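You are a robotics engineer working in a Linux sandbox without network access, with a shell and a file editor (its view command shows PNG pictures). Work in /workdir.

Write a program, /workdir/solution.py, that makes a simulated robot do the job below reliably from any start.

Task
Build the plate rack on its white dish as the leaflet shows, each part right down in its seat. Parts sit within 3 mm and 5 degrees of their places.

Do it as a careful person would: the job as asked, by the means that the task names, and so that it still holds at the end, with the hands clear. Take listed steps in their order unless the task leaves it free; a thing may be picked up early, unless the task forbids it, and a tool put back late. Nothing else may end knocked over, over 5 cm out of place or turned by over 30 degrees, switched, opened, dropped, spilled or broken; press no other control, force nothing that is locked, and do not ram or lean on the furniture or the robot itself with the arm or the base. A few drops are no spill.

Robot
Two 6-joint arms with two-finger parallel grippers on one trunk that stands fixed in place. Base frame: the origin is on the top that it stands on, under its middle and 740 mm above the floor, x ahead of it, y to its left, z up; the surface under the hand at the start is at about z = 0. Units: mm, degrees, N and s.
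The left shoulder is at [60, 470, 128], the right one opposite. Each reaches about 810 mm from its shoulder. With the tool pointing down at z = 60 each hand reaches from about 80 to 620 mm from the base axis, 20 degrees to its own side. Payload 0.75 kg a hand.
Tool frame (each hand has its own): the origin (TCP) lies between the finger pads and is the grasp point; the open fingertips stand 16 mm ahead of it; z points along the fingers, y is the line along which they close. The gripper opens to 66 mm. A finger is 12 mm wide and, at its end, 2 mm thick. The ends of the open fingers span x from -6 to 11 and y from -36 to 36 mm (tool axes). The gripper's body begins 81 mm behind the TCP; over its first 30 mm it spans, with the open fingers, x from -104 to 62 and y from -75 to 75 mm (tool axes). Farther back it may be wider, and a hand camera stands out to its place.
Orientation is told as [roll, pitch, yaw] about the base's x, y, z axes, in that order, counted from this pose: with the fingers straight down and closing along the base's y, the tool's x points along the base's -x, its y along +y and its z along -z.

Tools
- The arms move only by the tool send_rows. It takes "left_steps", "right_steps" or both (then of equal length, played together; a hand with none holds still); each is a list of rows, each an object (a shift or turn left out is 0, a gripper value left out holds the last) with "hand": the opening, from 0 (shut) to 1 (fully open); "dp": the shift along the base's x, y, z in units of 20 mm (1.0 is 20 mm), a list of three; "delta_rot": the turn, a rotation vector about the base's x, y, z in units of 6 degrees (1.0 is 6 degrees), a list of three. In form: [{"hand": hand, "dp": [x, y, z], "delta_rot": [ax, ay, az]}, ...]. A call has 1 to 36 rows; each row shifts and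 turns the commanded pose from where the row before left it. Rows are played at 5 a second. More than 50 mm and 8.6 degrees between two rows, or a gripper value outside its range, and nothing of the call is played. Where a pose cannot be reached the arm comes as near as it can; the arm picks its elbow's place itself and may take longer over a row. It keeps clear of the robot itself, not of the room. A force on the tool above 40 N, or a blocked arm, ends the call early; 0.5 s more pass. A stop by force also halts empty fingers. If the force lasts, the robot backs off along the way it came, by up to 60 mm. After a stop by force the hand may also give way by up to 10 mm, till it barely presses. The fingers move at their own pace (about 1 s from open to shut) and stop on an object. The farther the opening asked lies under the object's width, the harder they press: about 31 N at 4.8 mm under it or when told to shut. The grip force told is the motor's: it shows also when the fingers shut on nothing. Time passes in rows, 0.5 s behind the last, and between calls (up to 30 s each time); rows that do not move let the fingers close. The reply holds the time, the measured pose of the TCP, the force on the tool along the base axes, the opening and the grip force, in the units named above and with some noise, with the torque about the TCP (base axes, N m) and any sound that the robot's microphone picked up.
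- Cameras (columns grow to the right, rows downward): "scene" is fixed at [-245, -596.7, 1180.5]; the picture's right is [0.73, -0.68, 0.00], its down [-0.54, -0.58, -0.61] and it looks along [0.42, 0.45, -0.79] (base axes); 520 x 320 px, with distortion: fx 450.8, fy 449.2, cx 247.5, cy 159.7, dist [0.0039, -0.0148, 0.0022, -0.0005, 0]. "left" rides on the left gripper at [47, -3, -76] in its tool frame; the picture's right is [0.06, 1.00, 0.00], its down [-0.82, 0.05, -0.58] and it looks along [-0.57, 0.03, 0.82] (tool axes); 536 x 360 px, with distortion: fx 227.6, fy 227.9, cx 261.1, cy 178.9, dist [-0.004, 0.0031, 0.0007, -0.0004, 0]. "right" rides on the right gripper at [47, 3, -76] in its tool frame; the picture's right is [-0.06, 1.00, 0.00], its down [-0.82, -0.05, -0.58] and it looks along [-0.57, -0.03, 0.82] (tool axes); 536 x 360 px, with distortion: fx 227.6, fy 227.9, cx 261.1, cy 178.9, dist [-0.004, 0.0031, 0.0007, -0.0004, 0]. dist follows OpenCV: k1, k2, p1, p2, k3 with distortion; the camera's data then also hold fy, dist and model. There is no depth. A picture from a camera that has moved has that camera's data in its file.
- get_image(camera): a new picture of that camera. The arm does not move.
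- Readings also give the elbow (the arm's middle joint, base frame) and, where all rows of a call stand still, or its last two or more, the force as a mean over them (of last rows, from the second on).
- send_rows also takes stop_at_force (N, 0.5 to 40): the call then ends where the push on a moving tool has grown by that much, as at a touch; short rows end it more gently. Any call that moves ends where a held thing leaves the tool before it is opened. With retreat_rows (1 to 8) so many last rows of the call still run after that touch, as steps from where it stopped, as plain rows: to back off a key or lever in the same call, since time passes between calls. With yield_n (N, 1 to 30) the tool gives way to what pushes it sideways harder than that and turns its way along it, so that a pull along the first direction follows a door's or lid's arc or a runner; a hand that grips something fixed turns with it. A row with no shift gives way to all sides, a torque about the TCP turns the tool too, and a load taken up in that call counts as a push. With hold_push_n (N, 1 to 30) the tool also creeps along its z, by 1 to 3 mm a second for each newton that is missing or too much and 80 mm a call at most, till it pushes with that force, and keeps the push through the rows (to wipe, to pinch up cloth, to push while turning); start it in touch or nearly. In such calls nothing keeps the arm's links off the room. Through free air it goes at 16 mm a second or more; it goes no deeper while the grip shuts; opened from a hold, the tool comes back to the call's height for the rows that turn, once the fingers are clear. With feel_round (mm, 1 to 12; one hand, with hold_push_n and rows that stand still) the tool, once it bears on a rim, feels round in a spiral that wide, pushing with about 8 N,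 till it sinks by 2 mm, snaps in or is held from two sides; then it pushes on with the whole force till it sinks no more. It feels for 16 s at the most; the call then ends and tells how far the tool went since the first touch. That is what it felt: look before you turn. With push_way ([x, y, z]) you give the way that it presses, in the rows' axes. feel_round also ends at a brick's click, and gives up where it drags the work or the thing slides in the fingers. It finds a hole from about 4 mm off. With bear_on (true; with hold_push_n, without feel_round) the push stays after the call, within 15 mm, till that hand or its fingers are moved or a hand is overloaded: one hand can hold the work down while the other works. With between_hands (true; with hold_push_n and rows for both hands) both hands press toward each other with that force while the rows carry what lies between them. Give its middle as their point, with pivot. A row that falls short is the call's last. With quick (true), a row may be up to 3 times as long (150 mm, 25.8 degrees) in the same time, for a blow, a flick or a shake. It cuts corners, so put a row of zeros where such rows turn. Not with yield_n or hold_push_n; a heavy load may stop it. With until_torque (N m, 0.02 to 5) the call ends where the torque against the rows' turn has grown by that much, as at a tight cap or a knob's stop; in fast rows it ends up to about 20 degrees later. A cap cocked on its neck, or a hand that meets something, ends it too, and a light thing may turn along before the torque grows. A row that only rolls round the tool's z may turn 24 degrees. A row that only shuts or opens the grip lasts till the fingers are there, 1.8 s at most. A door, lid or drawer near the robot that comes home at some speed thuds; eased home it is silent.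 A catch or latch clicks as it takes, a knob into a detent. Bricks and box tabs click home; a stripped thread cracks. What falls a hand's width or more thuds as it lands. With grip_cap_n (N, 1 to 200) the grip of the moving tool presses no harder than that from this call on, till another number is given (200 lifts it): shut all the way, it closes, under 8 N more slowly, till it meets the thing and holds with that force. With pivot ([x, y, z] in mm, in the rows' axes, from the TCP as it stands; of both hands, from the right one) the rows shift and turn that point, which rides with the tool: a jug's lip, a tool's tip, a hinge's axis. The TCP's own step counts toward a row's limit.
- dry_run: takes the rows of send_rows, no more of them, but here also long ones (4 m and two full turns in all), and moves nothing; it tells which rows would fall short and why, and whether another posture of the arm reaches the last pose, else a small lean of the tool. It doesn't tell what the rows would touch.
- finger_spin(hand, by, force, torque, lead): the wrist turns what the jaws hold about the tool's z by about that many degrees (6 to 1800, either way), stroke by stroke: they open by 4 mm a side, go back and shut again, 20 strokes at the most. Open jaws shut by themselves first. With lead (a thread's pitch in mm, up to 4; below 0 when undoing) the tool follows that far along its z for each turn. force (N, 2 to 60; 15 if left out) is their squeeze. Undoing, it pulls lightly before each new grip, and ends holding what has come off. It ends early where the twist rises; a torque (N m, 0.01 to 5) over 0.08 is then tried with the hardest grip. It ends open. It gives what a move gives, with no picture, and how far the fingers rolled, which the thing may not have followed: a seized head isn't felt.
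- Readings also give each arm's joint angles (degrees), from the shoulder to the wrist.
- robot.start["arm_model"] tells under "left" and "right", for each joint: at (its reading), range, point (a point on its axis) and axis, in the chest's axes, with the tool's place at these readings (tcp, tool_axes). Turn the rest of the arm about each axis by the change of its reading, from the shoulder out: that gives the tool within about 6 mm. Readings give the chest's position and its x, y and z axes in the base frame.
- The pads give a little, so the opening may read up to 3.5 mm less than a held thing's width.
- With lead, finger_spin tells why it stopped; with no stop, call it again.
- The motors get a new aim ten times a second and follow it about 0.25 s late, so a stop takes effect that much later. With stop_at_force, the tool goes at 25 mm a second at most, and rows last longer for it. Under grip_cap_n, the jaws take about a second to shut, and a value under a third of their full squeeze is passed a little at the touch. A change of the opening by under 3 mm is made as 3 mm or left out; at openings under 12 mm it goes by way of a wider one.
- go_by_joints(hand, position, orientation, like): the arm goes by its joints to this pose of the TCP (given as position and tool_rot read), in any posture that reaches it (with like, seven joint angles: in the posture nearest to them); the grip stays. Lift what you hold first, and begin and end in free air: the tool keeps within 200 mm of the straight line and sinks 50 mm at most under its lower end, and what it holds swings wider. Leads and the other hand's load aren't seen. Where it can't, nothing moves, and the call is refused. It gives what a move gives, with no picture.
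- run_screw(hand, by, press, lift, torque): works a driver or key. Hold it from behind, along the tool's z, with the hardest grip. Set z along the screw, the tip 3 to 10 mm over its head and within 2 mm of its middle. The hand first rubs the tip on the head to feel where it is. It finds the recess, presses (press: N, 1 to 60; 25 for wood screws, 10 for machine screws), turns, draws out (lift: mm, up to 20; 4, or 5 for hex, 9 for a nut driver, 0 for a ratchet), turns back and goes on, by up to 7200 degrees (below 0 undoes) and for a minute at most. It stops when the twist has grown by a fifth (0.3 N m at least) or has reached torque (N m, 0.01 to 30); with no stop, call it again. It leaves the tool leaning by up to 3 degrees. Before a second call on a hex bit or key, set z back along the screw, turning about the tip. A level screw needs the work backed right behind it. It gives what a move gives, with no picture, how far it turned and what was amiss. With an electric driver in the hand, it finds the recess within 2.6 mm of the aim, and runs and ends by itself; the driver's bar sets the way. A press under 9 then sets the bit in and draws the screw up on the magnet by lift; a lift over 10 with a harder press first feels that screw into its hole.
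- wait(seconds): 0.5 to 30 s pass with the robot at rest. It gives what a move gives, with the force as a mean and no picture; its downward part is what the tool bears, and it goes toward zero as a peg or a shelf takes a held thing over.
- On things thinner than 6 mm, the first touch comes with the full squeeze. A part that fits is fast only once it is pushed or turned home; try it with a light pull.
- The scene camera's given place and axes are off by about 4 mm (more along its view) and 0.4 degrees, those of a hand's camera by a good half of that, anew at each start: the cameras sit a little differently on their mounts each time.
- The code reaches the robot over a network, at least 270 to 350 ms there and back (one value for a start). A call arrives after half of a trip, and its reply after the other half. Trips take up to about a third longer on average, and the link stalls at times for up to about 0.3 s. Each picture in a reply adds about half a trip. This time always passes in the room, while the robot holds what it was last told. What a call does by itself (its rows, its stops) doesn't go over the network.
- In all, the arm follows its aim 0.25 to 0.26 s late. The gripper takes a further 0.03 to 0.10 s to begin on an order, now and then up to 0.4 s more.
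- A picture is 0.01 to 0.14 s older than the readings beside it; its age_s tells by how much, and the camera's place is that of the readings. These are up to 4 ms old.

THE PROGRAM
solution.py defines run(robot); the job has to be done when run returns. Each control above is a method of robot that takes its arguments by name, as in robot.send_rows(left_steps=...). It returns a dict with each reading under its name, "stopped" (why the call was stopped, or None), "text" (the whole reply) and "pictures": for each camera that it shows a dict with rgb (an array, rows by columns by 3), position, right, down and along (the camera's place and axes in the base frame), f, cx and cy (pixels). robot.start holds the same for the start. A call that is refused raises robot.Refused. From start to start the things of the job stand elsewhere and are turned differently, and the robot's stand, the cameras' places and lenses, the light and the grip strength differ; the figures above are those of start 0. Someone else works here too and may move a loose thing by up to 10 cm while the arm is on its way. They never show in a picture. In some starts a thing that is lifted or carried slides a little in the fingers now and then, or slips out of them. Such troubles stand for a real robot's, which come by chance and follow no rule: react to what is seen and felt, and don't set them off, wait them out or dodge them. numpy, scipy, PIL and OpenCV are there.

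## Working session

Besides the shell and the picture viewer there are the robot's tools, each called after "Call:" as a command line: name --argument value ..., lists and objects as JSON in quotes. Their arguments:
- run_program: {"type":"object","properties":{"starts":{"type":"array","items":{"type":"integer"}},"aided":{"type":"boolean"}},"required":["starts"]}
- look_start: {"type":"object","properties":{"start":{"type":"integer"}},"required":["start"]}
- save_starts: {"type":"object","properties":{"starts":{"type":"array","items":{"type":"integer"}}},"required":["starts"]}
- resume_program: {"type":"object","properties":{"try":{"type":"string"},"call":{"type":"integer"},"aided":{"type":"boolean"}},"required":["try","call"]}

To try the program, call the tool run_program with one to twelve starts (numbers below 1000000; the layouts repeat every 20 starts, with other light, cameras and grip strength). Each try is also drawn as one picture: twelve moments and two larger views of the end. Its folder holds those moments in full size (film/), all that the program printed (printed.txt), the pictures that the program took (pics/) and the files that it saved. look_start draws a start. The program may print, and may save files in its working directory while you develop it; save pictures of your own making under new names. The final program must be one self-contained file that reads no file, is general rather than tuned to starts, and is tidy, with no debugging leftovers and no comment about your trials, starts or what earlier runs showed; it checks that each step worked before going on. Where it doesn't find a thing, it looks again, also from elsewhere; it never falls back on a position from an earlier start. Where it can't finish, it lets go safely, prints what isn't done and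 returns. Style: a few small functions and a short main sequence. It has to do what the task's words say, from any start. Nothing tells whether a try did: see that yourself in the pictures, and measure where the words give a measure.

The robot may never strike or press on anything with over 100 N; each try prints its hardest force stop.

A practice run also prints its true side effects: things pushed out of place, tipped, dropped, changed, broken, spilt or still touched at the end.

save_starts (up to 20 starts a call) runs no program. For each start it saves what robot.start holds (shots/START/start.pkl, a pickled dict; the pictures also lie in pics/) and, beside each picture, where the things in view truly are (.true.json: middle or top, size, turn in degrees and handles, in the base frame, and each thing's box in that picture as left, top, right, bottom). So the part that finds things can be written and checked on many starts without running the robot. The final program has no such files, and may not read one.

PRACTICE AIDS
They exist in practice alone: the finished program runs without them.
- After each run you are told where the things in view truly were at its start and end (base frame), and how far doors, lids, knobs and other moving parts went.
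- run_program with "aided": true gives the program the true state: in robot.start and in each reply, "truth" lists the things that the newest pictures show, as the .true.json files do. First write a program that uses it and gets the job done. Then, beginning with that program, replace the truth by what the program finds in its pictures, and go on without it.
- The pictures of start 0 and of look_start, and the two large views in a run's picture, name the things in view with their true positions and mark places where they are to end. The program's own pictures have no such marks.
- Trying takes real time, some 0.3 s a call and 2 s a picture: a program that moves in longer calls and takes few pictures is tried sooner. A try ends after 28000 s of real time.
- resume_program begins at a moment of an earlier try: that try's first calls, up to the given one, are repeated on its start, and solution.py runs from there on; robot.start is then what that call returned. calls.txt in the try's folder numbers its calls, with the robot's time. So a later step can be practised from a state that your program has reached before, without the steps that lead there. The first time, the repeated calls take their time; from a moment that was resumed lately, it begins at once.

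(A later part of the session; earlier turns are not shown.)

```bash
cd /workdir && cat src/c_vision.py
```

```text
# ---------------------------------------------------------------- pictures

EDGE_BIAS = 0.5


def soft(x, width):
    return 1 / (1 + np.exp(-np.clip(x / width, -30, 30)))


def white_of(rgb):
    """The level of a picture's brightest tenth, with the tint of its brightest greys that aren't overexposed."""
    colours = cv2.GaussianBlur(rgb, (0, 0), 2).reshape(-1, 3).astype(np.float32)
    low, high = colours.min(axis=1), colours.max(axis=1)
    grey = (high < 240) & (low > 0.72 * high)
    tint = np.median(colours[grey & (low >= np.percentile(low[grey], 90))], axis=0)
    return tint * np.percentile(low, 95) / tint.min()


def colour_maps(image):
    """For each colour of edge, how well each pixel of a white-balanced picture fits it."""
    red, green, blue = np.moveaxis(image, 2, 0)
    wood = soft(green - blue - 0.72 * (red - green), 0.006) * soft(red - blue - 0.25 * green - 0.03, 0.012)
    teal = soft(0.74 * green - red - 0.01, 0.012)
    pale_teal = soft(0.9 * green - red - 0.005, 0.012)
    frame = soft(blue - 1.06 * red - 0.01, 0.012) * (1 - teal) * soft(blue - 0.2, 0.03)
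    neutral = soft(0.15 * green + 0.015 - abs(red - blue), 0.012) * (1 - teal)
    grey = neutral * soft(green - 0.18, 0.03)
    white = np.maximum(soft(image.min(axis=2) - 0.42, 0.05) * (1 - wood), 0.8 * grey)
    mirror = 0.62 * soft(red - 0.12, 0.025) * (1 - grey) + grey
    return np.array([wood, teal, pale_teal, frame, white, grey, mirror, wood], np.float32)


def contrast(step, level):
    """From 0 to 1: how clear an edge is that has this step of colour at this brightness."""
    return step ** 2 / (step ** 2 + (0.07 * (level + 0.25)) ** 2) * (0.6 + 0.4 * step / (step + 0.15))


class View:
    """A hand camera's picture, with the arm's joint readings at that moment."""

    def __init__(self, picture, arm):
        self.lens, self.arm, self.q = picture, arm, arm.q
        self.image = cv2.GaussianBlur(picture["rgb"].astype(np.float32), (0, 0), 0.5) / arm.white
        self.colours = colour_maps(self.image)
        self.free = np.pad(np.ones(np.subtract(self.image.shape[:2], 6), np.uint8), 3)
        self.free = self.free_of([apply(inv(arm.mount()), hull) for hull in finger_hulls(arm.opening)], 6)

    def camera(self):
        return self.arm.tool(self.q) @ self.arm.mount()

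    def pixels(self, points):
        lens, depth = self.lens, np.maximum(points[..., 2], 3)
        a, b = np.clip(points[..., 0] / depth, -20, 20), np.clip(points[..., 1] / depth, -20, 20)
        (k1, k2, p1, p2, _), r = lens["dist"], np.minimum(a * a + b * b, 3)
        bulge = 1 + k1 * r + k2 * r * r
        return np.stack([(a * (bulge + 2 * (p1 * b + p2 * a)) + p2 * r) * lens["f"] + lens["cx"],
                         (b * (bulge + 2 * (p1 * b + p2 * a)) + p1 * r) * lens["fy"] + lens["cy"]], axis=-1)

    def cells(self, pixels):
        """The row and column of each pixel, kept within the picture."""
        cells = np.clip(pixels.round().astype(int), 0, np.subtract(self.free.shape[::-1], 1))
        return cells[..., 1], cells[..., 0]

    def free_of(self, hulls, margin):
        """The mask of usable pixels without those near these convex solids (camera frame)."""
        covered = np.zeros_like(self.free)
        for hull in hulls:
            cv2.fillConvexPoly(covered, cv2.convexHull(self.pixels(hull).round().astype(np.int32)), 1)
        return self.free * (1 - cv2.dilate(covered, np.ones((2 * margin + 1,) * 2, np.uint8)))


def outline(edges, T):
    """Edge samples at one or many poses in the camera frame: points, outward normals, facing?, crease?"""
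    point, way, a, b = (edges[:, i:i + 3] @ np.swapaxes(T[..., :3, :3], -1, -2) for i in (0, 3, 6, 9))
    point = point + T[..., None, :3, 3]
    ray, radius = unit(point), edges[:, 13]
    normal = np.cross(way, ray)
    seen_a, seen_b = -(a * ray).sum(-1), -(b * ray).sum(-1)
    apart = 400 * np.linalg.norm(normal, axis=-1) / np.linalg.norm(point, axis=-1)
    facing = ((np.maximum(seen_a, seen_b) > 0.05) | (radius > 0)) & (apart > 0.2 + np.arange(len(edges)) * 0.618 % 0.8)
    normal = unit(normal) * np.where((normal * (a + b)).sum(-1, keepdims=True) < 0, -1, 1)
    return point + normal * radius[:, None], normal, facing, np.minimum(seen_a, seen_b) > 0.03


def hidden(points, boxes, T, grow):
    """Which points (camera frame) lie behind the boxes of a thing at pose T."""
    eye, rays = inv(T)[:3, 3], (points @ T[:3, :3] + 1e-9)[:, None]
    t0, t1 = (boxes[:, :, 0] - grow - eye) / rays, (boxes[:, :, 1] + grow - eye) / rays
    enter, leave = np.minimum(t0, t1).max(axis=2), np.maximum(t0, t1).min(axis=2)
    end = 1 - (1 + 3 * max(grow, 0)) / np.linalg.norm(rays, axis=2)
    return ((enter < leave) & (enter > 0) & (enter < end)).any(axis=1)


def visible_edges(view, shape, T, others):
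    """A shape's unhidden samples: pixels, normals, crease?, colours, pixel widths, pixel shifts per twist."""
    points, normals, facing, crease = outline(shape.edges, T)
    pixels = view.pixels(points)
    keep = np.flatnonzero(facing & (points[:, 2] > 20) & (view.free[view.cells(pixels)] > 0))
    for boxes, place, grow in [(shape.boxes, T, -0.3)] + [(other.boxes, place, 0.3) for other, place in others]:
        if len(keep):
            keep = keep[~hidden(points[keep], boxes, place, grow)]
    widths = np.linalg.norm(pixels - view.pixels(points - normals * shape.edges[:, 14:]), axis=1)[keep]
    points, normals = points[keep], unit(normals[keep, :2])
    slope = np.c_[normals, -(normals * points[:, :2]).sum(1) / points[:, 2]] * view.lens["f"] / points[:, 2:]
    slope = slope @ T[:3, :3]
    shifts = np.c_[slope, np.cross(apply(inv(T), points), slope)]
    return pixels[keep], normals, crease[keep], shape.edges[keep, 12].astype(int), widths, shifts


def single_edges(view, pixels, normals, crease, colours, reach):
    """Along each sample's normal, in half pixels: the offsets of picture edges and how well they suit it."""
    offsets = np.arange(-reach - 2, reach + 2.1, 0.5)

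    def profile(image, aside=0):
        spots = (pixels + aside * normals[:, ::-1] * (-1, 1))[:, None] + offsets[:, None] * normals[:, None]
        return cv2.remap(image, spots.astype(np.float32), None, cv2.INTER_LINEAR, borderMode=cv2.BORDER_REPLICATE)

    shade = sum(profile(view.image, aside) for aside in (-1, 0, 1)) / 3
    change = shade[:, 2:] - shade[:, :-2]
    step = cv2.GaussianBlur(np.linalg.norm(change, axis=2), (3, 1), 0)
    before, step, after = step[:, 2:-4], step[:, 3:-3], step[:, 4:-2]
    fits = sum(profile(view.colours[c]) * (colours == c)[:, None] for c in set(colours))
    inner, outer = fits[:, 1:-7], fits[:, 7:-1]
    suits = np.where(crease[:, None], np.maximum(inner, outer) * (0.3 + 0.7 * np.minimum(inner, outer)),
                     inner * (1 - 0.4 * outer))
    suits = np.where((colours == HOLE)[:, None], inner * (change[:, 3:-3].sum(axis=2) < 0), suits)
    suits = suits * ((step > before) & (step >= after)) * profile(view.free)[:, 4:-4]
    fine = 0.25 * np.clip((before - after) / np.minimum(before - 2 * step + after, -1e-6), -1, 1)
    return offsets[4:-4] + fine, suits * contrast(step, shade[:, 4:-4].mean(axis=2))


def edges_across(view, pixels, normals, crease, colours, widths, reach):
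    """Like single_edges, but a sample with a width suits much less where no edge faces it that far off."""
    offsets, suits = single_edges(view, pixels, normals, crease, colours, reach)
    rod = widths > 0
    if rod.any():
        opposite = (pixels - widths[:, None] * normals)[rod], -normals[rod], crease[rod], colours[rod]
        other = cv2.dilate(single_edges(view, *opposite, reach)[1][:, ::-1], np.ones((1, 5)))
        suits[rod] *= 0.35 + 0.85 * np.minimum(other / 0.3, 1)
    return offsets, suits


def met_edges(suits, moves, blur):
    """For each row of pixel moves, one for each sample: how many samples then lie on an edge that suits them."""
    table = cv2.GaussianBlur(cv2.dilate(suits.astype(np.float32), np.ones((1, int(2 * blur) | 1))), (0, 1), blur)
    columns = np.clip((2 * moves).round().astype(int) + table.shape[1] // 2, 0, table.shape[1] - 1)
    return table[np.arange(len(table)), columns].sum(axis=1)


def coarse_twist(shifts, root, suits, reach):
    """A random search within the covariance root @ root.T for the twist that meets the most edges."""
    some = RANDOM.permutation(len(shifts))[:300]
    modes = root @ np.linalg.svd(shifts[some] @ root, full_matrices=False)[2][:8].T
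    tries = RANDOM.normal(size=(100 * reach, modes.shape[1]))
    for width in (0.4, 0.25, 0.15, 0.1):
        scores = met_edges(suits[some], tries @ (shifts[some] @ modes).T, reach / 5) - 0.5 * (tries ** 2).sum(axis=1)
        best = tries[np.argsort(-scores)[:25]]
        tries = np.vstack([best, np.repeat(best, reach, 0) + width * RANDOM.normal(size=(25 * reach, len(best.T)))])
    return modes @ best[0]


def neighbouring_twist(twist, origin, prior, information, shifts, suits, reach):
    """The best twist along the ways that change each of its numbers at the least cost, to leave a wrong edge."""
    ways = np.linalg.inv(np.linalg.inv(prior) + information)
    ways /= np.percentile(np.abs(shifts @ ways), 98, axis=0) + 1e-9
    tries = twist + (np.arange(-reach, reach + 1)[:, None, None] * ways.T).reshape(-1, len(twist))
    scores = met_edges(suits, (tries - origin) @ shifts.T, 1.5)
    return tries[np.argmax(scores - 0.25 * (tries @ np.linalg.inv(prior) * tries).sum(axis=1))]


def fine_twist(twist, prior, shifts, offsets, suits, widths):
    """Draws the samples to the edges near them; gives the twist, the information on it and each sample's score."""
    for width in widths:
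        votes = suits * np.exp(-0.5 * ((offsets - (shifts @ twist)[:, None]) / width) ** 2)
        weights = 1 / (votes.sum(axis=1) + 0.15)
        information = shifts.T @ (shifts * (weights * votes.sum(axis=1))[:, None])
        pull = shifts.T @ (weights * (votes * offsets).sum(axis=1))
        twist = prior @ np.linalg.solve(np.eye(len(prior)) + information @ prior, pull)
    return twist, information, votes.max(axis=1)


def last_twist(twist, prior, shifts, offsets, suits, owners):
    """Like fine_twist, but light and blur may make each thing's outline seem a little swollen or shrunk."""
    size, swell = len(twist), EDGE_BIAS ** 2 * np.eye(owners.shape[1])
    twist, full, scores = fine_twist(np.r_[twist, 0 * owners[0]], block_diag(prior, swell), np.c_[shifts, owners],
                                     offsets, suits, (1.5, 1.2, 1, 0.8, 0.8))
    shared = full[:size, size:] @ np.linalg.solve(full[size:, size:] + np.linalg.inv(swell), full[size:, :size])
    return twist[:size], full[:size, :size] - shared, scores


def grade(scores, shifts):
    """How well samples match: their mean, but less if those that fix the place along one of the axes don't."""
    if len(scores) < 10:
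        return 0.0
    share = unit(shifts[:, :3]) ** 2
    share /= share.max(axis=0) + 0.01
    return min(scores.mean(), 1.5 * ((scores @ share + 0.8) / (share.sum(axis=0) + 2)).min())


def match(view, group, prior, others):
    """Fits (shape, pose in the camera frame) pairs to a picture, starting from a joint covariance.

    Gives their twists, the information that the picture holds on these, and each one's grade and sample count.
    """
    twist, root, reach = np.zeros(len(prior)), np.linalg.cholesky(prior), None
    while reach != 3:
        placed = [(shape, T @ pose_of(part)) for (shape, T), part in zip(group, twist.reshape(-1, 6))]
        found = [visible_edges(view, *placed[k], placed[:k] + placed[k + 1:] + others) for k in range(len(group))]
        owner = np.concatenate([np.full(len(edges[0]), k) for k, edges in enumerate(found)])
        if len(owner) < 6:
            return 0 * twist, 0 * prior, np.zeros(len(group)), np.zeros(len(group))
        *samples, own_shifts = map(np.concatenate, zip(*found))
        shifts = (np.eye(len(group))[owner][:, :, None] * own_shifts[:, None]).reshape(len(owner), -1)
        doubt = np.percentile(np.linalg.norm(shifts @ root, axis=1), 90)
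        reach = int(np.clip(4 * doubt + 1, 12, 36)) if reach is None else 12 if reach > 12 else 3
        (offsets, suits), origin = edges_across(view, *samples, reach), twist
        data = prior, shifts, offsets + (shifts @ origin)[:, None], suits
        if reach > 3:
            twist = twist + coarse_twist(shifts, root * min(1.5, reach / (3 * doubt)), suits, reach)
            twist, information, _ = fine_twist(twist, *data, (2.5, 2, 1.5))
            for _ in range(3):
                twist = neighbouring_twist(twist, origin, prior, information, shifts, suits, 10)
                twist, information, _ = fine_twist(twist, *data, (1.5, 1.2))
    twist, information, scores = last_twist(twist, *data, np.eye(len(group))[owner])
    grades = [grade(scores[owner == k], own_shifts[owner == k]) for k in range(len(group))]
    return twist, information, np.array(grades), np.bincount(owner, minlength=len(group))


def edge_evidence(view, colour):
    """For twelve directions of the outward normal: is there an edge of this colour near each pixel?"""
    dx, dy = (cv2.Sobel(view.image, -1, *order) / 8 for order in ((1, 0), (0, 1)))
    xx, xy, yy = ((a * b) @ np.ones(3, np.float32) for a, b in ((dx, dx), (dx, dy), (dy, dy)))
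    clear, doubled = contrast(0.8 * np.sqrt(xx + yy), view.image[..., 1]), np.arctan2(2 * xy, xx - yy)
    maps = []
    for angle in np.arange(12, dtype=np.float32) * np.float32(np.pi / 6):
        inner, outer = (np.roll(view.colours[colour], (round(k * np.sin(angle)), round(k * np.cos(angle))), (0, 1))
                        for k in (2, -2))
        maps.append(cv2.dilate(clear * (np.cos(doubled - 2 * angle) > 0.7) * inner * (1 - 0.4 * outer), None,
                               iterations=3))
    return maps


def coloured_poses(view, edges, layers, attitude, free):
    """Of all places and turns on the table near the camera, those that put these samples on their colours."""
    into_camera, reach = inv(view.camera()), np.linalg.norm(edges[:, :2], axis=1).max()
    spots = np.mgrid[60:660:5, -580:580:5, 0:1].reshape(3, -1).T @ into_camera[:3, :3].T
    middles = spots + apply(into_camera @ attitude, edges[:, :3].mean(axis=0))
    rows, columns = view.cells(view.pixels(middles))
    spots = spots[(np.linalg.norm(middles, axis=1) < 450) & (rows > 0) & (rows < 300)
                  & (columns > 0) & (columns < free.shape[1] - 1)].astype(np.float32)
    turns = np.array([into_camera @ at(yaw=yaw) @ attitude for yaw in np.arange(0, 360, np.clip(300 / reach, 3, 6))])
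    worth = free * np.where([cv2.dilate(layer, None, iterations=3) > 0.4 for layer in view.colours], 2, -3)
    turn, spot = np.indices((len(turns), len(spots))).reshape(2, -1)
    credit = np.zeros(len(turn), np.int16)
    for point, layer in zip(edges[:30, :3], layers):
        offsets = (turns @ np.r_[point, 1])[:, :3].astype(np.float32)
        credit += worth[layer][view.cells(view.pixels(offsets[turn] + spots[spot]))]
        keep = credit >= min(np.percentile(credit, 55 if len(credit) > 3000 else 0), credit.max() - 4)
        turn, spot, credit = turn[keep], spot[keep], credit[keep]
    keep = np.argsort(-credit)[:2000]
    poses = turns[turn[keep]]
    poses[:, :3, 3] += spots[spot[keep]]
    return poses


def likely_poses(view, shape, attitude, free, count=3):
    """Scans a picture for a shape that rests in this attitude; gives the best (score, pose) pairs."""
    edges = RANDOM.permutation(shape.edges[shape.edges[:, 12] != HOLE])[:160]
    colours, layer = np.unique(edges[:, 12].astype(int), return_inverse=True)
    telling = edges[np.argsort(edges[:, 12] == MIRROR, kind="stable")]
    poses = coloured_poses(view, telling, telling[:, 12].astype(int), attitude, free)
    evidence = np.array([edge_evidence(view, colour) for colour in colours])
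    points, normals, facing, _ = outline(edges, poses)
    cells = view.cells(view.pixels(points))
    direction = np.round(np.arctan2(normals[..., 1], normals[..., 0]) * 6 / np.pi).astype(int) % 12
    scores = (facing * free[cells] * (evidence[(layer, direction) + cells] - 0.25)).sum(axis=1) / facing.sum(axis=1)
    best, middles = [], points.mean(axis=1)
    for _ in range(count):
        k = scores.argmax()
        best.append((scores[k], view.camera() @ poses[k]))
        scores[np.linalg.norm(middles - middles[k], axis=1) < 15] = -1
    return best
```

```bash
cd /workdir && cat src/d_arm.py src/da_seats.py
```

```text
# ---------------------------------------------------------------- arms

JOINTS = [0, 1, 3, 4, 5, 6]
FULL_OPENING, EMPTY = 66.0, 0.5
PADS = at(z=10)
BASE, OFFSET, SAG, GAIN, DRIFT, MOUNT = range(6)
ARM_DOUBT = np.array([[6, 6, 4, *np.radians([1.0, 1.0, 1.5])],
                      np.radians([2.5] * 6),
                      np.radians([0, 0.4, 0.6, 0.8, 0.8, 0]),
                      [0.01] * 6,
                      [0.8, 0.8, 0.8, *np.radians([0.2] * 3)],
                      [2, 2, 2, *np.radians([0.3] * 3)]])
DEAD_BAND = np.radians([0.16, 0.28, 0.45, 0.13, 0.2, 0.13])
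DEAD_BAND_PER_LOAD, GIVE_PER_LOAD = np.radians([[0, 0.07, 0, 0, 0, 0], [0, 0.14, 0.09, 0.8, 0, 0]])


def eased(count):
    """Fractions of a way that starts and ends gently."""
    return (1 - np.cos(np.arange(1, count + 1) * np.pi / count)) / 2


class Arm:
    """One arm: its readings, a model of where its tool truly is, and moves that allow for joint friction."""

    def __init__(self, robot, side, slot):
        start, self.robot, self.side, self.slot = robot.start, robot, side, slot
        model, chest = start["arm_model"][side], framed(start["chest position"], start["chest axes"])
        self.zero, self.limits = (np.radians(model[key])[JOINTS] for key in ("at", "range"))
        self.hinges = apply(chest, np.array(model["point"])[JOINTS])
        self.axes = unit(np.array(model["axis"])[JOINTS] @ chest[:3, :3].T)
        self.home = chest @ framed(model["tcp"], model["tool_axes"])
        self.error, self.load = np.zeros((6, 6)), 0.0
        self.move, self.held, self.origin = None, None, None
        self.read(start)
        self.way, self.last_seen_from = np.zeros(6), self.chain(self.q)[0]
        self.command = self.aim(self.q)
        self.camera_place = inv(self.last_seen_from) @ self.camera_of(start["pictures"][side])
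        self.white = white_of(start["pictures"][side]["rgb"])

    @staticmethod
    def camera_of(picture):
        return framed(picture["position"], [picture[axis] for axis in ("right", "down", "along")])

    def read(self, reply):
        told = pointing_down(*reply[self.side + "_position"], *reply[self.side + "_tool_rot"])
        self.q = self.invert(self.chain, told, np.radians(reply[self.side + "_joint angles"])[JOINTS])[0]
        self.opening = reply[self.side + "_opening"]

    def chain(self, q):
        """The tool's pose at these joint angles and the twist of each joint, as a column."""
        T, axes, hinges = np.eye(4), [], []
        for axis, hinge, angle in zip(self.axes, self.hinges, q - self.zero):
            axes.append(T[:3, :3] @ axis)
            hinges.append(apply(T, hinge))
            turn = cv2.Rodrigues(axis * angle)[0]
            T = T @ pose(hinge - turn @ hinge, turn)
        return T @ self.home, np.c_[np.cross(hinges, axes), axes].T, hinges

    def weight_torques(self, q):
        """What the links' weight and the load put on each joint, in N m."""
        T, twists, hinges = self.chain(q)
        masses = [(0.8, (hinges[1] + hinges[2]) / 2, 2), (0.8, (hinges[2] + hinges[4]) / 2, 3),
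                  (0.9, apply(T, -110 * AXES[2]), 6), (self.load, T[:3, 3], 6)]
        return sum(-9.81e-3 * kg * (twists[2] + twists[3] * y - twists[4] * x) * (np.arange(6) < joints)
                   for kg, (x, y, _), joints in masses)

    def true_chain(self, q):
        """Like chain, with the arm's errors as far as they are known."""
        error, foot = self.error, pose(self.hinges[0])
        T, twists, _ = self.chain(q + error[OFFSET] + error[SAG] * self.weight_torques(q)
                                  + error[GAIN] * (q - self.zero))
        stand = foot @ pose_of(error[BASE]) @ inv(foot)
        return stand @ T @ pose_of(error[DRIFT]), adjoint(stand) @ twists

    def tool(self, q=None):
        return self.true_chain(self.q if q is None else q)[0]

    def mount(self):
        return self.camera_place @ pose_of(self.error[MOUNT])

    def twists(self, q, size, camera=False):
        """How the tool, or its camera, moves with each number of the filter's state."""
        T, joints = self.true_chain(q)
        matrix = np.zeros((6, size))
        matrix[:, self.slot] = np.hstack([adjoint(pose(self.hinges[0])), joints, joints * self.weight_torques(q),
                                          joints * (q - self.zero), adjoint(T), adjoint(T @ self.mount()) * camera])
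        return matrix

    def correct(self, change):
        self.error += change.reshape(6, 6)

    @staticmethod
    def invert(chain, goal, q):
        """Joint angles near q that bring the tool to the goal, and whether they get it there."""
        weight = np.array([1, 1, 1, 200, 200, 200])
        for _ in range(25):
            T, twists = chain(q)[:2]
            miss = step_between(T, goal) * weight
            if np.linalg.norm(miss) < 0.01:
                return q, True
            slope = adjoint(pose(-T[:3, 3])) @ twists * weight[:, None]
            step = np.linalg.solve(slope.T @ slope + 4 * np.eye(6), slope.T @ miss)
            q = (q + step * min(1, 0.5 / np.abs(step).max()) + np.pi) % (2 * np.pi) - np.pi
        return q, False

    def solve(self, goal, margin=3, seed=None):
        """The readings at which the tool truly is at the goal, or None if that is not well within reach."""
        if seed is None:
            x, y, _ = apply(goal, -200 * AXES[2]) - self.hinges[1]
            seed = np.array([-np.arctan2(y, x), 0.2, 1.3, 0, 1.5, 0])
            seed[5] = np.arctan2(*(inv(goal) @ self.chain(seed)[0])[1::-1, 0])
        q, there = self.invert(self.true_chain, goal, seed)
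        room = np.minimum(q - self.limits[:, 0], self.limits[:, 1] - q) - np.radians([0, 0, 22, 0, 0, 0])
        return q if there and np.degrees(room.min()) > margin else None

    def picture(self):
        picture = self.robot.get_image(camera=self.side)["pictures"][self.side]
        self.q = self.invert(self.chain, self.camera_of(picture) @ inv(self.camera_place), self.q)[0]
        return View(picture, self)

    def send(self, rows, **options):
        """Plays rows; tells why the robot stopped them, if it did, which puts its command where the tool is."""
        for first in range(0, len(rows), 36):
            reply = self.robot.send_rows(**{self.side + "_steps": rows[first:first + 36]}, **options)
            self.read(reply)
            if options: LOG('send', options, [l for l in reply['text'].splitlines() if 'went' in l], reply[self.side+'_ft_force'])
            if reply["stopped"]:
                self.command, self.way = self.chain(self.q)[0], np.zeros(6)
                return reply["stopped"]
        return None

    def aim(self, q):
        """The pose to command for these readings, allowing for the arm's sag and each joint's friction."""
        load = self.weight_torques(q)
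        return self.chain(q - GIVE_PER_LOAD * load + self.way * (DEAD_BAND + DEAD_BAND_PER_LOAD * abs(load)))[0]

    def follow(self, path):
        """Plays joint readings, one a row; a share of what the tool misses the last by is allowed for from now on."""
        rows = []
        for before, q in zip([self.q] + path, path):
            self.way = np.clip(self.way + np.clip((q - before) / np.radians(0.04), -0.6, 0.6), -1, 1)
            last, self.command = self.command, self.aim(q)
            step = step_between(last, self.command) / np.repeat([20, np.radians(6)], 3)
            count = int(max(np.linalg.norm(step[:3]) / 2.4, np.linalg.norm(step[3:]) / 1.4)) + 1
            rows += [{"dp": (step[:3] / count).tolist(), "delta_rot": (step[3:] / count).tolist()}] * count
        stopped = self.send(rows)
        if stopped:
            raise Trouble(f"the {self.side} arm was stopped: {stopped}")
        miss = step_between(self.chain(path[-1])[0], self.chain(self.q)[0])
        self.command = stepped(self.command, 0.6 * miss / max(1, np.linalg.norm(miss[:3]) / 5))

    def slide(self, goal, speed=8.0):
        """Moves the tool straight to the goal, at so many mm a row."""
        start, q, path = self.tool(), self.q, []
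        step = step_between(start, goal)
        for part in eased(int(max(np.linalg.norm(step[:3]), 200 * np.linalg.norm(step[3:])) / speed) + 5):
            q, there = self.invert(self.true_chain, stepped(start, part * step), q)
            if not there:
                raise Trouble(f"the {self.side} arm cannot reach that far")
            path.append(q)
        self.follow(path)

    def settle(self, goal, points=np.zeros(3), within=1.0):
        """Slides again and again until these points of the tool frame are where the goal puts them."""
        for tries in range(7):
            miss = np.linalg.norm((apply(self.tool(), points) - apply(goal, points)) * (1, 1, 0.3), axis=-1).max()
            LOG('  settle', (apply(self.tool(), points) - apply(goal, points)).ravel())
            if miss < within + 0.2 * tries:
                return
            self.slide(goal)
        raise Trouble(f"the {self.side} arm stays {miss:.1f} mm off its aim")

    def feel_down(self):
        """Has the robot feel round for a hole under what it holds and press it in."""
        if not self.send([{}] * 5, hold_push_n=9, push_way=[0, 0, -1], feel_round=2.5):
            self.touch_down(35, 1.4, 2)

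    def touch_down(self, depth, step, force):
        """Goes down by this depth at the most, so many mm a row, till it meets this force."""
        rows = [{"dp": [0, 0, -step / 20]}] * round(depth / step)
        self.command = raised(self.command, -step * len(rows))
        self.send(rows, stop_at_force=force)

    def set_opening(self, opening):
        if abs(opening - self.opening) > 1:
            self.send([{"hand": opening / FULL_OPENING}] * 2)

    def ease_grip(self):
        """Opens the fingers just enough for a part to come to rest between them."""
        self.set_opening(self.opening + 3.4)

    def close(self):
        self.send([{"hand": 0.0}] * 3)


# ---------------------------------------------------------------- seats and grips

SLENDER = ("hoop", "peg", "divider")
WEIGHTS = dict(bar=0.08, rail=0.09, hoop=0.06, peg=0.01, cup=0.08, divider=0.02)
FEET = {kind: np.array([(-x, 0, 0), (x, 0, 0)], float)
        for kind, x in dict(bar=95, rail=100, hoop=46, peg=0, cup=65, divider=24.5).items()}


@lru_cache
def turns_of(kind):
    """The turns that leave a part as it was."""
    flips = [at()] + [at(z=SHAPES[kind].size[2], roll=180)] * (kind in ("peg", "divider"))
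    return [flip @ at(yaw=yaw) for flip in flips for yaw in range(0, 360, 45 if kind == "peg" else 180)]


def upright(kind, T):
    return max((T @ turn)[2, 2] for turn in turns_of(kind)) > 0.9


class Seat:
    """Where a part can be set: its x axis runs between two points of what bears it, and it sinks in so deep."""

    def __init__(self, kind, depth, *ends, offset=np.eye(4)):
        self.kind, self.depth, self.ends, self.offset = kind, depth, ends, offset
        self.part, self.setbacks = None, 0

    @classmethod
    def on(cls, fixture, kind, depth, offset):
        return cls(kind, depth, (fixture, (-1, 0, 0)), (fixture, (1, 0, 0)), offset=offset)

    def bearers(self):
        return [bearer.part if isinstance(bearer, Seat) else bearer for bearer, _ in self.ends]

    def place(self):
        a, b = (apply(bearer.T, np.array(point)) for bearer, (_, point) in zip(self.bearers(), self.ends))
        return at(*(a + b) / 2, yaw=np.degrees(np.arctan2(*(b - a)[1::-1]))) @ self.offset

    def overlook(self):
        """The height from which the camera sees this seat past a held part."""
        return self.depth + 22 if self.kind in SLENDER else 85

    def fixture(self):
        bearer = self.bearers()[0]
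        return bearer.seat.fixture() if bearer.seat else bearer

    def turn_for(self, part):
        """Of the ways round that a part can have in this seat, the nearest to the one that it has now."""
        return min(turns_of(self.kind), key=lambda turn: np.linalg.norm((self.place() @ turn - part.world())[:3, :3]))

    def miss(self, part):
        """How far a part's feet and middle are beside and above their places in this seat, at the most."""
        points = np.vstack([FEET[self.kind], part.shape.size * (0, 0, 0.5)])
        offsets = apply(part.world(), points) - apply(self.place() @ self.turn_for(part), points)
        return np.linalg.norm(offsets[:, :2], axis=1).max(), offsets[:, 2].max()

    def check(self):
        """Frees the seat and raises Trouble unless its part has been seen to sit well."""
        part, (beside, above) = self.part, self.miss(self.part)
        LOG('  check', self.kind, round(beside, 1), round(above, 1), self.part.hits, 'lean', round(np.degrees(np.arccos(min(1, abs(part.T[2, 2])))), 1))
        lean, slack = np.degrees(np.arccos(min(1, abs(part.T[2, 2])))), 0.4 * self.setbacks
        if not part.hits or max(beside, above) > 2.8 + slack or lean > (1.5 if self.kind == "hoop" else 4) + slack:
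            part.unseat()
            raise Trouble(f"the {self.kind} is {max(beside, above):.1f} mm and {lean:.1f} degrees off its seat"
                          if part.hits else f"the {self.kind} is not seen in its seat")


def rack_seats(dish):
    """All seats in the leaflet's order; like parts go from the far side of the arm that sets them."""
    bars = [Seat.on(dish, "bar", 8, at(0, y, DISH_FLOOR)) for y in BAR_FRAMES]
    rails = [Seat("rail", 24, *[(bar, (x, 0, 16)) for bar in bars]) for x in (-BAR_NOTCH, BAR_NOTCH)]
    hoops = [Seat("hoop", 20.5, *[(rail, (x, 0, 15.5)) for rail in rails]) for x in RAIL_HOLES]
    pegs = [Seat("peg", 20, *[(bar, (x + side, 0, 20)) for side in (-1, 1)])
            for bar in bars[::-1] for x in (BAR_HOLE, -BAR_HOLE)]
    cup = Seat.on(dish, "cup", 8, at(0, CUP_FRAME, DISH_FLOOR))
    divider = Seat("divider", 81.5, (cup, (0, -25, 3.5)), (cup, (0, 25, 3.5)))
    return bars + rails + hoops + pegs + [cup, divider]


Grip = namedtuple("Grip", "tool width for_fallen", defaults=[False])


def upright_grips(width, height, shifts, leans):
    return [Grip(pointing_down(x, 0, height, pitch=lean), width) for x in shifts for lean in leans]


def lying_grips(kind, lie, width, spots, leans):
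    """Grips for a fallen part that lean toward +x of its resting place, so that the hand can stand it up."""
    return [Grip(inv(lie @ resting(kind, 90)) @ at(*spot, pitch=lean) @ pointing_down(yaw=yaw), width, True)
            for spot in spots for lean in leans for yaw in (180, 0)]


def turning_grips(kind, shift):
    """Grips for a block on its side or upside down, this far off its middle, to stand it on its end."""
    _, width, tall = SHAPES[kind].size
    spot = inv(resting(kind, 180)) @ at(shift, 0, tall - 11, pitch=30)
    upside_down = [Grip(spot @ pointing_down(yaw=yaw), width, True) for yaw in (180, 0)]
    on_its_side = [lying_grips(kind, at(yaw=yaw), tall, [(shift + 5, 0, 22.5)], [30]) for yaw in (0, 180)]
    return upside_down + (sum(on_its_side, []) if tall < FULL_OPENING else [])


TOP_AHEAD = at(yaw=90)
GRIPS = {
    "bar": upright_grips(18, 29, (0, -20, 20), (-10, -20, -30)) + upright_grips(18, 39, (0, -20, 20), [-20])
    + upright_grips(18, 29, [0], [30]) + turning_grips("bar", 64),
    "rail": upright_grips(16, 24, (0, -25), (-20, -30, -40)) + upright_grips(16, 34, (0, -25), [-30])
    + upright_grips(16, 24, [0], [30]) + turning_grips("rail", 60),
    "hoop": [Grip(pointing_down(0, 0, 96, roll=roll) @ at(z=-9), 5.8) for roll in (-25, 25)]
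    + lying_grips("hoop", TOP_AHEAD, 5.8, [(32, -46, 14), (32, 46, 14)], (35, 45)),
    "peg": upright_grips(10, 82, [0], (-10, 0, -20)) + lying_grips("peg", TOP_AHEAD, 10, [(32, 0, 14)], (35, 45)),
    "cup": [Grip(pointing_down(x, y, 76), 2.75) for x in (-22, 22) for y in (-26.6, 26.6)]
    + upright_grips(56, 64, [0], (0, -35, 35)) + turning_grips("cup", 30)
    + lying_grips("cup", TOP_AHEAD, 2.75, [(39, -63.6, 32), (39, 63.6, 32)], [45]),
    "divider": upright_grips(4, 91, [0], (0, -15)) + lying_grips("divider", TOP_AHEAD, 49, [(35, 0, 14)], (35, 45)),
}
```

```bash
cd /workdir && cat src/e_scene.py src/f_moves.py
```

```text
# ---------------------------------------------------------------- what is known of the scene

GOOD_MATCH = 0.2
FIXTURES = ["dish", *STANDS]
OUT_OF_THE_WAY = at(z=-1000)


class Thing:
    """A part or a fixture; its pose T is in the base frame, or in the tool frame of the arm that holds it."""

    def __init__(self, kind, slot):
        self.kind, self.shape, self.slot = kind, SHAPES[kind], slot
        self.T, self.holder, self.seat, self.lost = OUT_OF_THE_WAY @ at(300), None, None, True
        self.hits, self.samples, self.matched = 0, 0, False

    def world(self):
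        return self.holder.tool() @ self.T if self.holder else self.T

    def twists(self, size):
        """How the thing moves with each number of the filter's state."""
        matrix = self.holder.twists(self.holder.q, size) if self.holder else np.zeros((6, size))
        matrix[:, self.slot] += adjoint(self.world())
        return matrix

    def doubt(self, amount):
        """The covariance of a slip between the fingers, a lean in the seat or a shift on the table, of about 1 mm."""
        if self.holder:
            slide, roll = (0.15, 1) if self.kind == "hoop" else (1, 0.2)
            return spread(amount * np.array([1, 0.1, slide]), amount * np.array([roll, 1.5, 0.2]), inv(self.T) @ PADS)
        if self.kind in SLENDER and self.T[2, 2] > 0.9:
            return spread(amount / 4, amount * np.array([0.8, 0.4, 0.2]))
        middle = pose(self.shape.size * (0, 0, 0.5), self.T[:3, :3].T)
        return spread(amount * np.array([1, 1, 0.3]), amount * np.array([0.3, 0.3, 1]), middle)

    def overlaps(self, shape, T):
        return (box_distance(apply(inv(self.world()) @ T, shape.edges[:, :3]), self.shape.boxes) < 2).mean() > 0.3

    def correct(self, change):
        if not self.lost:
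            self.T = self.T @ pose_of(change)

    def unseat(self):
        if self.seat:
            self.seat.part, self.seat = None, None

    def lose(self):
        self.unseat()
        self.lost = True


class Scene:
    """The Kalman filter over both arms' errors and all things' poses."""

    def __init__(self, robot, kinds):
        self.arms = [Arm(robot, side, slice(36 * k, 36 * k + 36)) for k, side in enumerate(("left", "right"))]
        self.things = [Thing(kind, slice(72 + 6 * k, 78 + 6 * k)) for k, kind in enumerate(kinds)]
        self.dish, self.size = self.things[0], 72 + 6 * len(kinds)
        self.cov = np.diag(np.r_[np.tile(ARM_DOUBT.ravel(), 2), np.ones(6 * len(kinds))] ** 2)
        self.rack, self.stands, self.board = rack_seats(self.dish), [], OUT_OF_THE_WAY
        for stand in self.things:
            kind, depth, places = STANDS.get(stand.kind, (None, 0, []))
            for part, place in zip([part for part in self.things if part.kind == kind], places):
                part.seat = Seat.on(stand, kind, depth, place)
                part.seat.part = part
                self.stands.append(part.seat)

    def known(self, *but):
        return [thing for thing in self.things if not thing.lost and thing not in but]

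    def borne_by(self, fixture):
        """The parts that sit in a fixture, or in those parts, from the lowest up."""
        return [seat.part for seat in self.stands + self.rack if seat.part and seat.fixture() is fixture]

    def lose_if_gone(self, fixture):
        """Raises Trouble if the last picture should have shown much of a fixture and its parts, but did not."""
        group = [fixture] + self.borne_by(fixture)
        if sum(thing.samples * (-2 if thing.matched else 1) for thing in group) > 100:
            for thing in group:
                thing.lost = True
            raise Trouble(f"the {fixture.kind} is not seen where it was")

    def seats(self, kind):
        return [seat for seat in self.stands + self.rack if seat.kind == kind and None not in seat.bearers()]

    def put(self, thing, T, doubt, moves_with=None, holder=None):
        """Gives a thing a new pose, whose error is that of another thing plus a doubt."""
        link = adjoint(inv(T)) @ moves_with.twists(self.size) if moves_with else np.zeros((6, self.size))
        rows = link @ self.cov
        self.cov[thing.slot], self.cov[:, thing.slot] = rows, rows.T
        self.cov[thing.slot, thing.slot] = rows @ link.T + doubt
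        thing.T, thing.holder, thing.lost, thing.hits = T, holder, False, 0

    def put_in(self, part, seat):
        """Takes a part to be in this seat, with all the play that it has there."""
        height, lean = (0.2, (2, 1, 0.4)) if part.kind in SLENDER else (0.8, 0.3)
        self.put(part, seat.place(), spread((0.7, 0.6, height), lean), seat.bearers()[0])
        seat.part, part.seat = part, seat

    def loosen(self, thing, amount):
        self.cov[thing.slot, thing.slot] += thing.doubt(amount)
        thing.hits = 0

    def drift(self, arm, keep, scale=1.0):
        """Lets the part of an arm's error that its model doesn't explain fade to this share, and adds a new one."""
        numbers = np.arange(self.size)[arm.slot].reshape(6, 6)[DRIFT]
        arm.error[DRIFT] *= keep
        self.cov[numbers] *= keep
        self.cov[:, numbers] *= keep
        self.cov[numbers, numbers] += (1 - keep ** 2) * (scale * ARM_DOUBT[DRIFT]) ** 2

    def seen_moving(self, view, things):
        """How things seem to move in a view, each in its own frame, with each number of the state."""
        camera = view.arm.twists(view.q, self.size, camera=True)
        return np.vstack([adjoint(inv(thing.world())) @ (thing.twists(self.size) - camera) for thing in things])

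    def fuse(self, H, prior, twist, information):
        """Spreads a fitted twist, which had this prior covariance, over the whole state."""
        gain = self.cov @ H.T
        change = gain @ np.linalg.solve(prior, twist)
        self.cov -= gain @ np.linalg.solve(np.eye(len(prior)) + information @ prior, information) @ gain.T
        self.cov = (self.cov + self.cov.T) / 2
        for member in self.arms + self.things:
            member.correct(change[member.slot])

    def placed(self, view, things):
        into_camera = inv(view.camera())
        return [(thing.shape, into_camera @ thing.world()) for thing in things]

    def samples_in(self, view, thing):
        return len(visible_edges(view, *self.placed(view, [thing])[0], self.placed(view, self.known(thing)))[0])

    def update(self, view, group, least=GOOD_MATCH):
        """Corrects the state by those of these things that match the picture; False if none does."""
        if not group:
            return False
        H = self.seen_moving(view, group)
        prior = H @ self.cov @ H.T + np.kron(np.eye(len(group)), spread(0.12, 0.06))
        twist, information, grades, _ = match(view, self.placed(view, group), prior,
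                                              self.placed(view, self.known(*group)))
        if grades.min() < least:
            return self.update(view, [thing for thing, value in zip(group, grades) if value >= least], least)
        self.fuse(H, prior, twist, information)
        for thing in group:
            thing.hits, thing.matched = thing.hits + 1, True
        return True

    def observe(self, view, things):
        """Takes in a picture: first the things that are well known, all together, then each of the others."""
        arm, told = view.arm, view.arm.chain(view.q)[0]
        way = np.linalg.norm(step_between(arm.last_seen_from, told) * (1, 1, 1, 200, 200, 200))
        arm.last_seen_from = told
        self.drift(arm, np.exp(-(way + 1) / 100))
        for thing in things:
            thing.matched, thing.samples = False, self.samples_in(view, thing)
        things = sorted([thing for thing in things if thing.samples >= 12], key=lambda thing: -thing.samples)
        steady = [thing for thing in things if thing.hits >= 2 and not thing.holder]
        if not self.update(view, steady) and sum(thing.samples for thing in steady) > 100:
            self.drift(arm, 0, 4)
            self.update(view, steady, 1.3 * GOOD_MATCH)
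        for thing in things:
            if thing not in steady:
                self.update(view, [thing])

    def tried(self, view, thing, T, doubt, shape=None):
        """Fits a thing to a picture from a guess, and changes nothing; gives the evidence for it and its pose."""
        twist, _, grades, counts = match(view, [(shape or thing.shape, inv(view.camera()) @ T)], doubt,
                                         self.placed(view, self.known(thing)))
        return (grades[0] - GOOD_MATCH) * counts[0], T @ pose_of(twist)

    def follow_slip(self, view, part):
        """Tries out ways for a held part to have slid down and turned, and enters one that fits clearly better."""
        pads, now = part.holder.tool() @ PADS, part.world()
        down = unit(pads[2, :3] * (-1, 0, -1))
        guesses = [pads @ at(*depth * down, pitch=turn) @ inv(pads) @ now
                   for depth, turn in product([0] if part.kind == "hoop" else (0, 9, 18), (-12, 0, 12))]
        fits = [self.tried(view, part, T, part.doubt(3)) for T in guesses]
        merit, T = max([(0, now)] + [fit for fit in fits if (fit[1] @ inv(now) @ pads - pads)[2, 3] < 2], key=first)
        play = spread((0.7, 0.3, 0.7), (0.6, 1, 0.6), inv(part.T) @ PADS)
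        if merit > 1.35 * max(self.tried(view, part, now, play)[0], 0) + 3:
            self.put(part, inv(part.holder.tool()) @ T, part.doubt(1.5), holder=part.holder)

    def guesses(self, view, thing, shape, attitudes):
        """Where a picture seems to show a thing, apart from the known ones: score, pose and view."""
        hulls = [apply(T, np.array(list(product(*box)))) for other, T in self.placed(view, self.known(thing))
                 for box in other.boxes]
        free = view.free_of([hull for hull in hulls if hull[:, 2].min() > 20], 2)
        return [(*guess, view) for attitude in attitudes for guess in likely_poses(view, shape, attitude, free)]

    def detect(self, thing, views, attitudes, places=()):
        """Searches pictures for a thing at these places and wherever it may rest, and enters it if it is found."""
        shape = thing.shape
        for part in self.borne_by(thing):
            shape = shape.plus(part.shape, inv(thing.T) @ part.seat.place())
        guesses = [guess for view in views for guess in self.guesses(view, thing, shape, attitudes)]
        guesses = sorted(guesses, key=first, reverse=True)[:10] + list(product([0], places, views))
        rivals = self.known(thing, *[bearer for seat in self.seats(thing.kind) for bearer in seat.bearers()])
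        best = (12 if thing.kind in SLENDER else 40, None, None)
        for _, T, view in guesses:
            merit, T = self.tried(view, thing, T, spread(4, (4, 4, 3), pose((0, 0, 0), T[:3, :3].T)), shape)
            if merit > 0 and not any(other.overlaps(shape, T) for other in rivals):
                merit += sum(self.tried(other, thing, T, spread(4, 1.5), shape)[0] for other in views if other is not view)
                LOG('  guess', thing.kind, round(_, 2), round(merit), T)
                best = max(best, (merit, T, view), key=first)
        if best[2]:
            self.adopt(thing, *best[1:], views)
        return best[2] is not None

    def adopt(self, thing, T, view, views):
        """Enters a thing that seems to be at T in one view, and refines its pose by all the views."""
        if thing.kind not in FIXTURES:
            self.put(thing, T, spread(30, 10))
        elif thing.lost:
            level = at(*T[:2, 3], BOARD_TOP, yaw=np.degrees(np.arctan2(T[1, 0], T[0, 0])))
            self.put(thing, level, spread((30, 30, 0.2), (0.03, 0.03, 8)))
        H, noise = self.seen_moving(view, [thing]), spread(3, 1.5)
        prior = H @ self.cov @ H.T
        self.fuse(H, prior, prior @ np.linalg.solve(prior + noise, twist_of(inv(thing.T) @ T)), np.linalg.inv(noise))
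        for other in sorted(views, key=lambda other: (other is not view, -self.samples_in(other, thing))):
            self.observe(other, [thing])


# ---------------------------------------------------------------- moving about and looking

PARKED = (200, 400, 280, 0, 10, 0)
LOOKOUTS = [(300, 100, 220, 0, 20, 0), (280, 320, 240, 0, 18, 0), (470, 320, 220, 0, 20, 0),
            (470, 160, 175, 0, 0, -90), (470, 400, 220, 0, 10, -90), (290, 420, 230, 0, 15, -90)]
RACK_LOOKOUTS = [(300, 100, 220, 0, 20, 0), (270, 10, 220, 0, 15, 0)]


def on_board(x, y):
    """Whether points are over the board, whose frame is that of the dish as it first stands on it."""
    return (abs(x - 40) <= 160) & (abs(y) <= 430)


def furniture_points():
    """Points on the leaning leaflet, and 5 mm under the tops of dish, board and table, in the board's frame."""
    x, y = np.mgrid[-250:381:10, -600:601:10].reshape(2, -1)
    outside = np.maximum(abs(x) - 105, abs(y) - 175)
    tops = np.select([outside < 0, outside < 10, on_board(x, y)], [DISH_FLOOR, 14, 0], -BOARD_TOP)
    along, up = np.mgrid[-210:221:10, -16:320:10].reshape(2, -1)
    return np.vstack([np.c_[x, y, tops - 5], np.c_[229 + 0.6 * up, along, up]])


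FURNITURE = furniture_points()


def obstacles(scene, *but):
    """Points on the furniture and on all things, also on those that were not where they had last been seen."""
    things = [thing for thing in scene.things if not thing.holder and thing not in (scene.dish, *but)]
    return np.vstack([apply(scene.board, FURNITURE)] + [apply(thing.T, thing.shape.edges[::2, :3]) for thing in things])


def clearance(points, tool, opening, held=None):
    """How near the points come to the hand at this pose and to what it holds; 30 if all are farther off."""
    nearest = 30.0
    for T, boxes in [(tool, hand_boxes(opening))] + ([(tool @ held.T, held.shape.boxes)] if held else []):
        local = apply(inv(T), points)
        near = ((local > boxes[:, :, 0].min(axis=0) - 30) & (local < boxes[:, :, 1].max(axis=0) + 30)).all(axis=1)
        nearest = min(nearest, box_distance(local[near], boxes).min(initial=30))
    return nearest


def joint_path(arm, *stops):
    """Readings from each stop to the next, one a row, at an easy pace."""
    path = []
    for a, b in zip(stops, stops[1:]):
        step = step_between(arm.chain(a)[0], arm.chain(b)[0])
        rows = max(np.linalg.norm(step[:3]) / 24, np.degrees(np.linalg.norm(step[3:])) / 5,
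                   np.degrees(np.abs(b - a).max()) / 5)
        path += [a + part * (b - a) for part in eased(int(rows) + 3)] if rows > 0.05 else [b]
    return path


def lifted(arm, q, height):
    """The readings for the tool straight above where it is at q: at this height, or as near as the arm can go."""
    T = arm.tool(q)
    solutions = (arm.solve(raised(T, lift), 0, q) for lift in np.arange(height - T[2, 3], 0, -15))
    return next((higher for higher in solutions if higher is not None), q)


def travel(scene, arm, goal, lowest=0):
    """Goes up, across and down to the goal, only as high as is needed to stay clear of everything."""
    end, points, best = arm.solve(goal, margin=0), obstacles(scene), (-1, [])
    if end is None:
        raise Trouble(f"the {arm.side} arm cannot reach that place")
    for height in np.arange(max(lowest, min(arm.tool()[2, 3], goal[2, 3])), 400, 20):
        stops = [lifted(arm, arm.q, height), lifted(arm, end, height)]
        if arm.tool(sum(stops) / 2)[2, 3] < height - 30:
            stops.insert(1, lifted(arm, sum(stops) / 2, height))
        room = min(clearance(points, arm.tool(q), arm.opening, arm.held) for q in joint_path(arm, *stops))
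        if room > best[0] + 1:
            best = (room, stops)
        if room > 20:
            break
    LOG('  travel room', round(best[0]), 'height', round(height), len(best[1]))
    if best[0] < 4:
        raise Trouble(f"there is no free way for the {arm.side} arm")
    arm.follow(joint_path(arm, arm.q, *best[1], end))


def on_side(arm, x, y, z, roll, pitch, yaw):
    """A tool pose that is given for the left arm, mirrored for the right one."""
    side = 1 if arm.side == "left" else -1
    return pointing_down(x, side * y, z, side * roll, pitch, side * yaw)


def park(scene, arm):
    goal = on_side(arm, *PARKED)
    if np.linalg.norm(arm.tool()[:3, 3] - goal[:3, 3]) > 60:
        travel(scene, arm, goal, 200)


def make_way(scene, arm):
    """Gets the other arm out of this one's way."""
    for other in scene.arms:
        if other is not arm:
            park(scene, other)


def lookouts(arms, places):
    return [(arm, on_side(arm, *place)) for arm in arms for place in places]


def views_from(scene, spots):
    """Takes in a picture from each of these (arm, tool pose) that is free and within reach."""
    views = []
    for arm, goal in spots:
        if arm.solve(goal, margin=0) is not None and clearance(obstacles(scene), goal, FULL_OPENING) > 20:
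            make_way(scene, arm)
            travel(scene, arm, goal, 190)
            views.append(arm.picture())
            scene.observe(views[-1], scene.known())
    return views


def find(scene, thing, views=(), arms=()):
    """Searches these pictures for a thing, then new ones from other places, the nearest to its last place first."""
    spots = sorted(lookouts(arms or scene.arms, LOOKOUTS), key=lambda spot: np.linalg.norm((spot[1] - thing.T)[:2, 3]))
    spots = [(arm, at(*RANDOM.uniform(-25, 25, 2)) @ goal) for arm, goal in spots * 3]
    places = [thing.T] + [seat.place() for seat in scene.seats(thing.kind) if not seat.part]
    places = [T for T in places if T[2, 3] > -20]
    lies = [raised(resting(thing.kind, *lie), z) for lie in LIES.get(thing.kind, []) for z in (BOARD_TOP, 0)]
    while not (scene.detect(thing, views, lies[:1] or [at(z=BOARD_TOP)], places) or scene.detect(thing, views, lies[1:])):
        if not spots:
            raise Impasse(f"the {thing.kind} is not found")
        views, spots = views_from(scene, spots[:4]), spots[4:]
    for part in scene.borne_by(thing):
        scene.put_in(part, part.seat)


def survey(scene):
    """Finds the dish with each arm, then the stands with their parts, then the loose parts."""
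    views = views_from(scene, lookouts(scene.arms, LOOKOUTS))
    for arm in scene.arms:
        find(scene, scene.dish, [view for view in views if view.arm is arm], [arm])
    scene.board = scene.dish.T
    for thing in scene.things:
        if thing.lost:
            find(scene, thing, views)
    for view in views:
        scene.observe(view, [seat.part for seat in scene.stands])


def look(scene, arm, part, shift):
    """Takes in a picture, which has to show a part that may have shifted by about this much."""
    if part.holder and arm.opening < EMPTY:
        raise Trouble(f"the {part.kind} has left the fingers")
    view = arm.picture()
    if part.holder:
        scene.follow_slip(view, part)
    scene.loosen(part, shift)
    scene.observe(view, scene.known())
    if not part.matched:
        scene.loosen(part, 5)
        if not scene.update(view, [part], 1.2 * GOOD_MATCH):
            if part.seat:
                scene.lose_if_gone(part.seat.fixture())
            if not part.holder:
                part.lose()
            raise Trouble(f"the {part.kind} is not seen where it should be")
```

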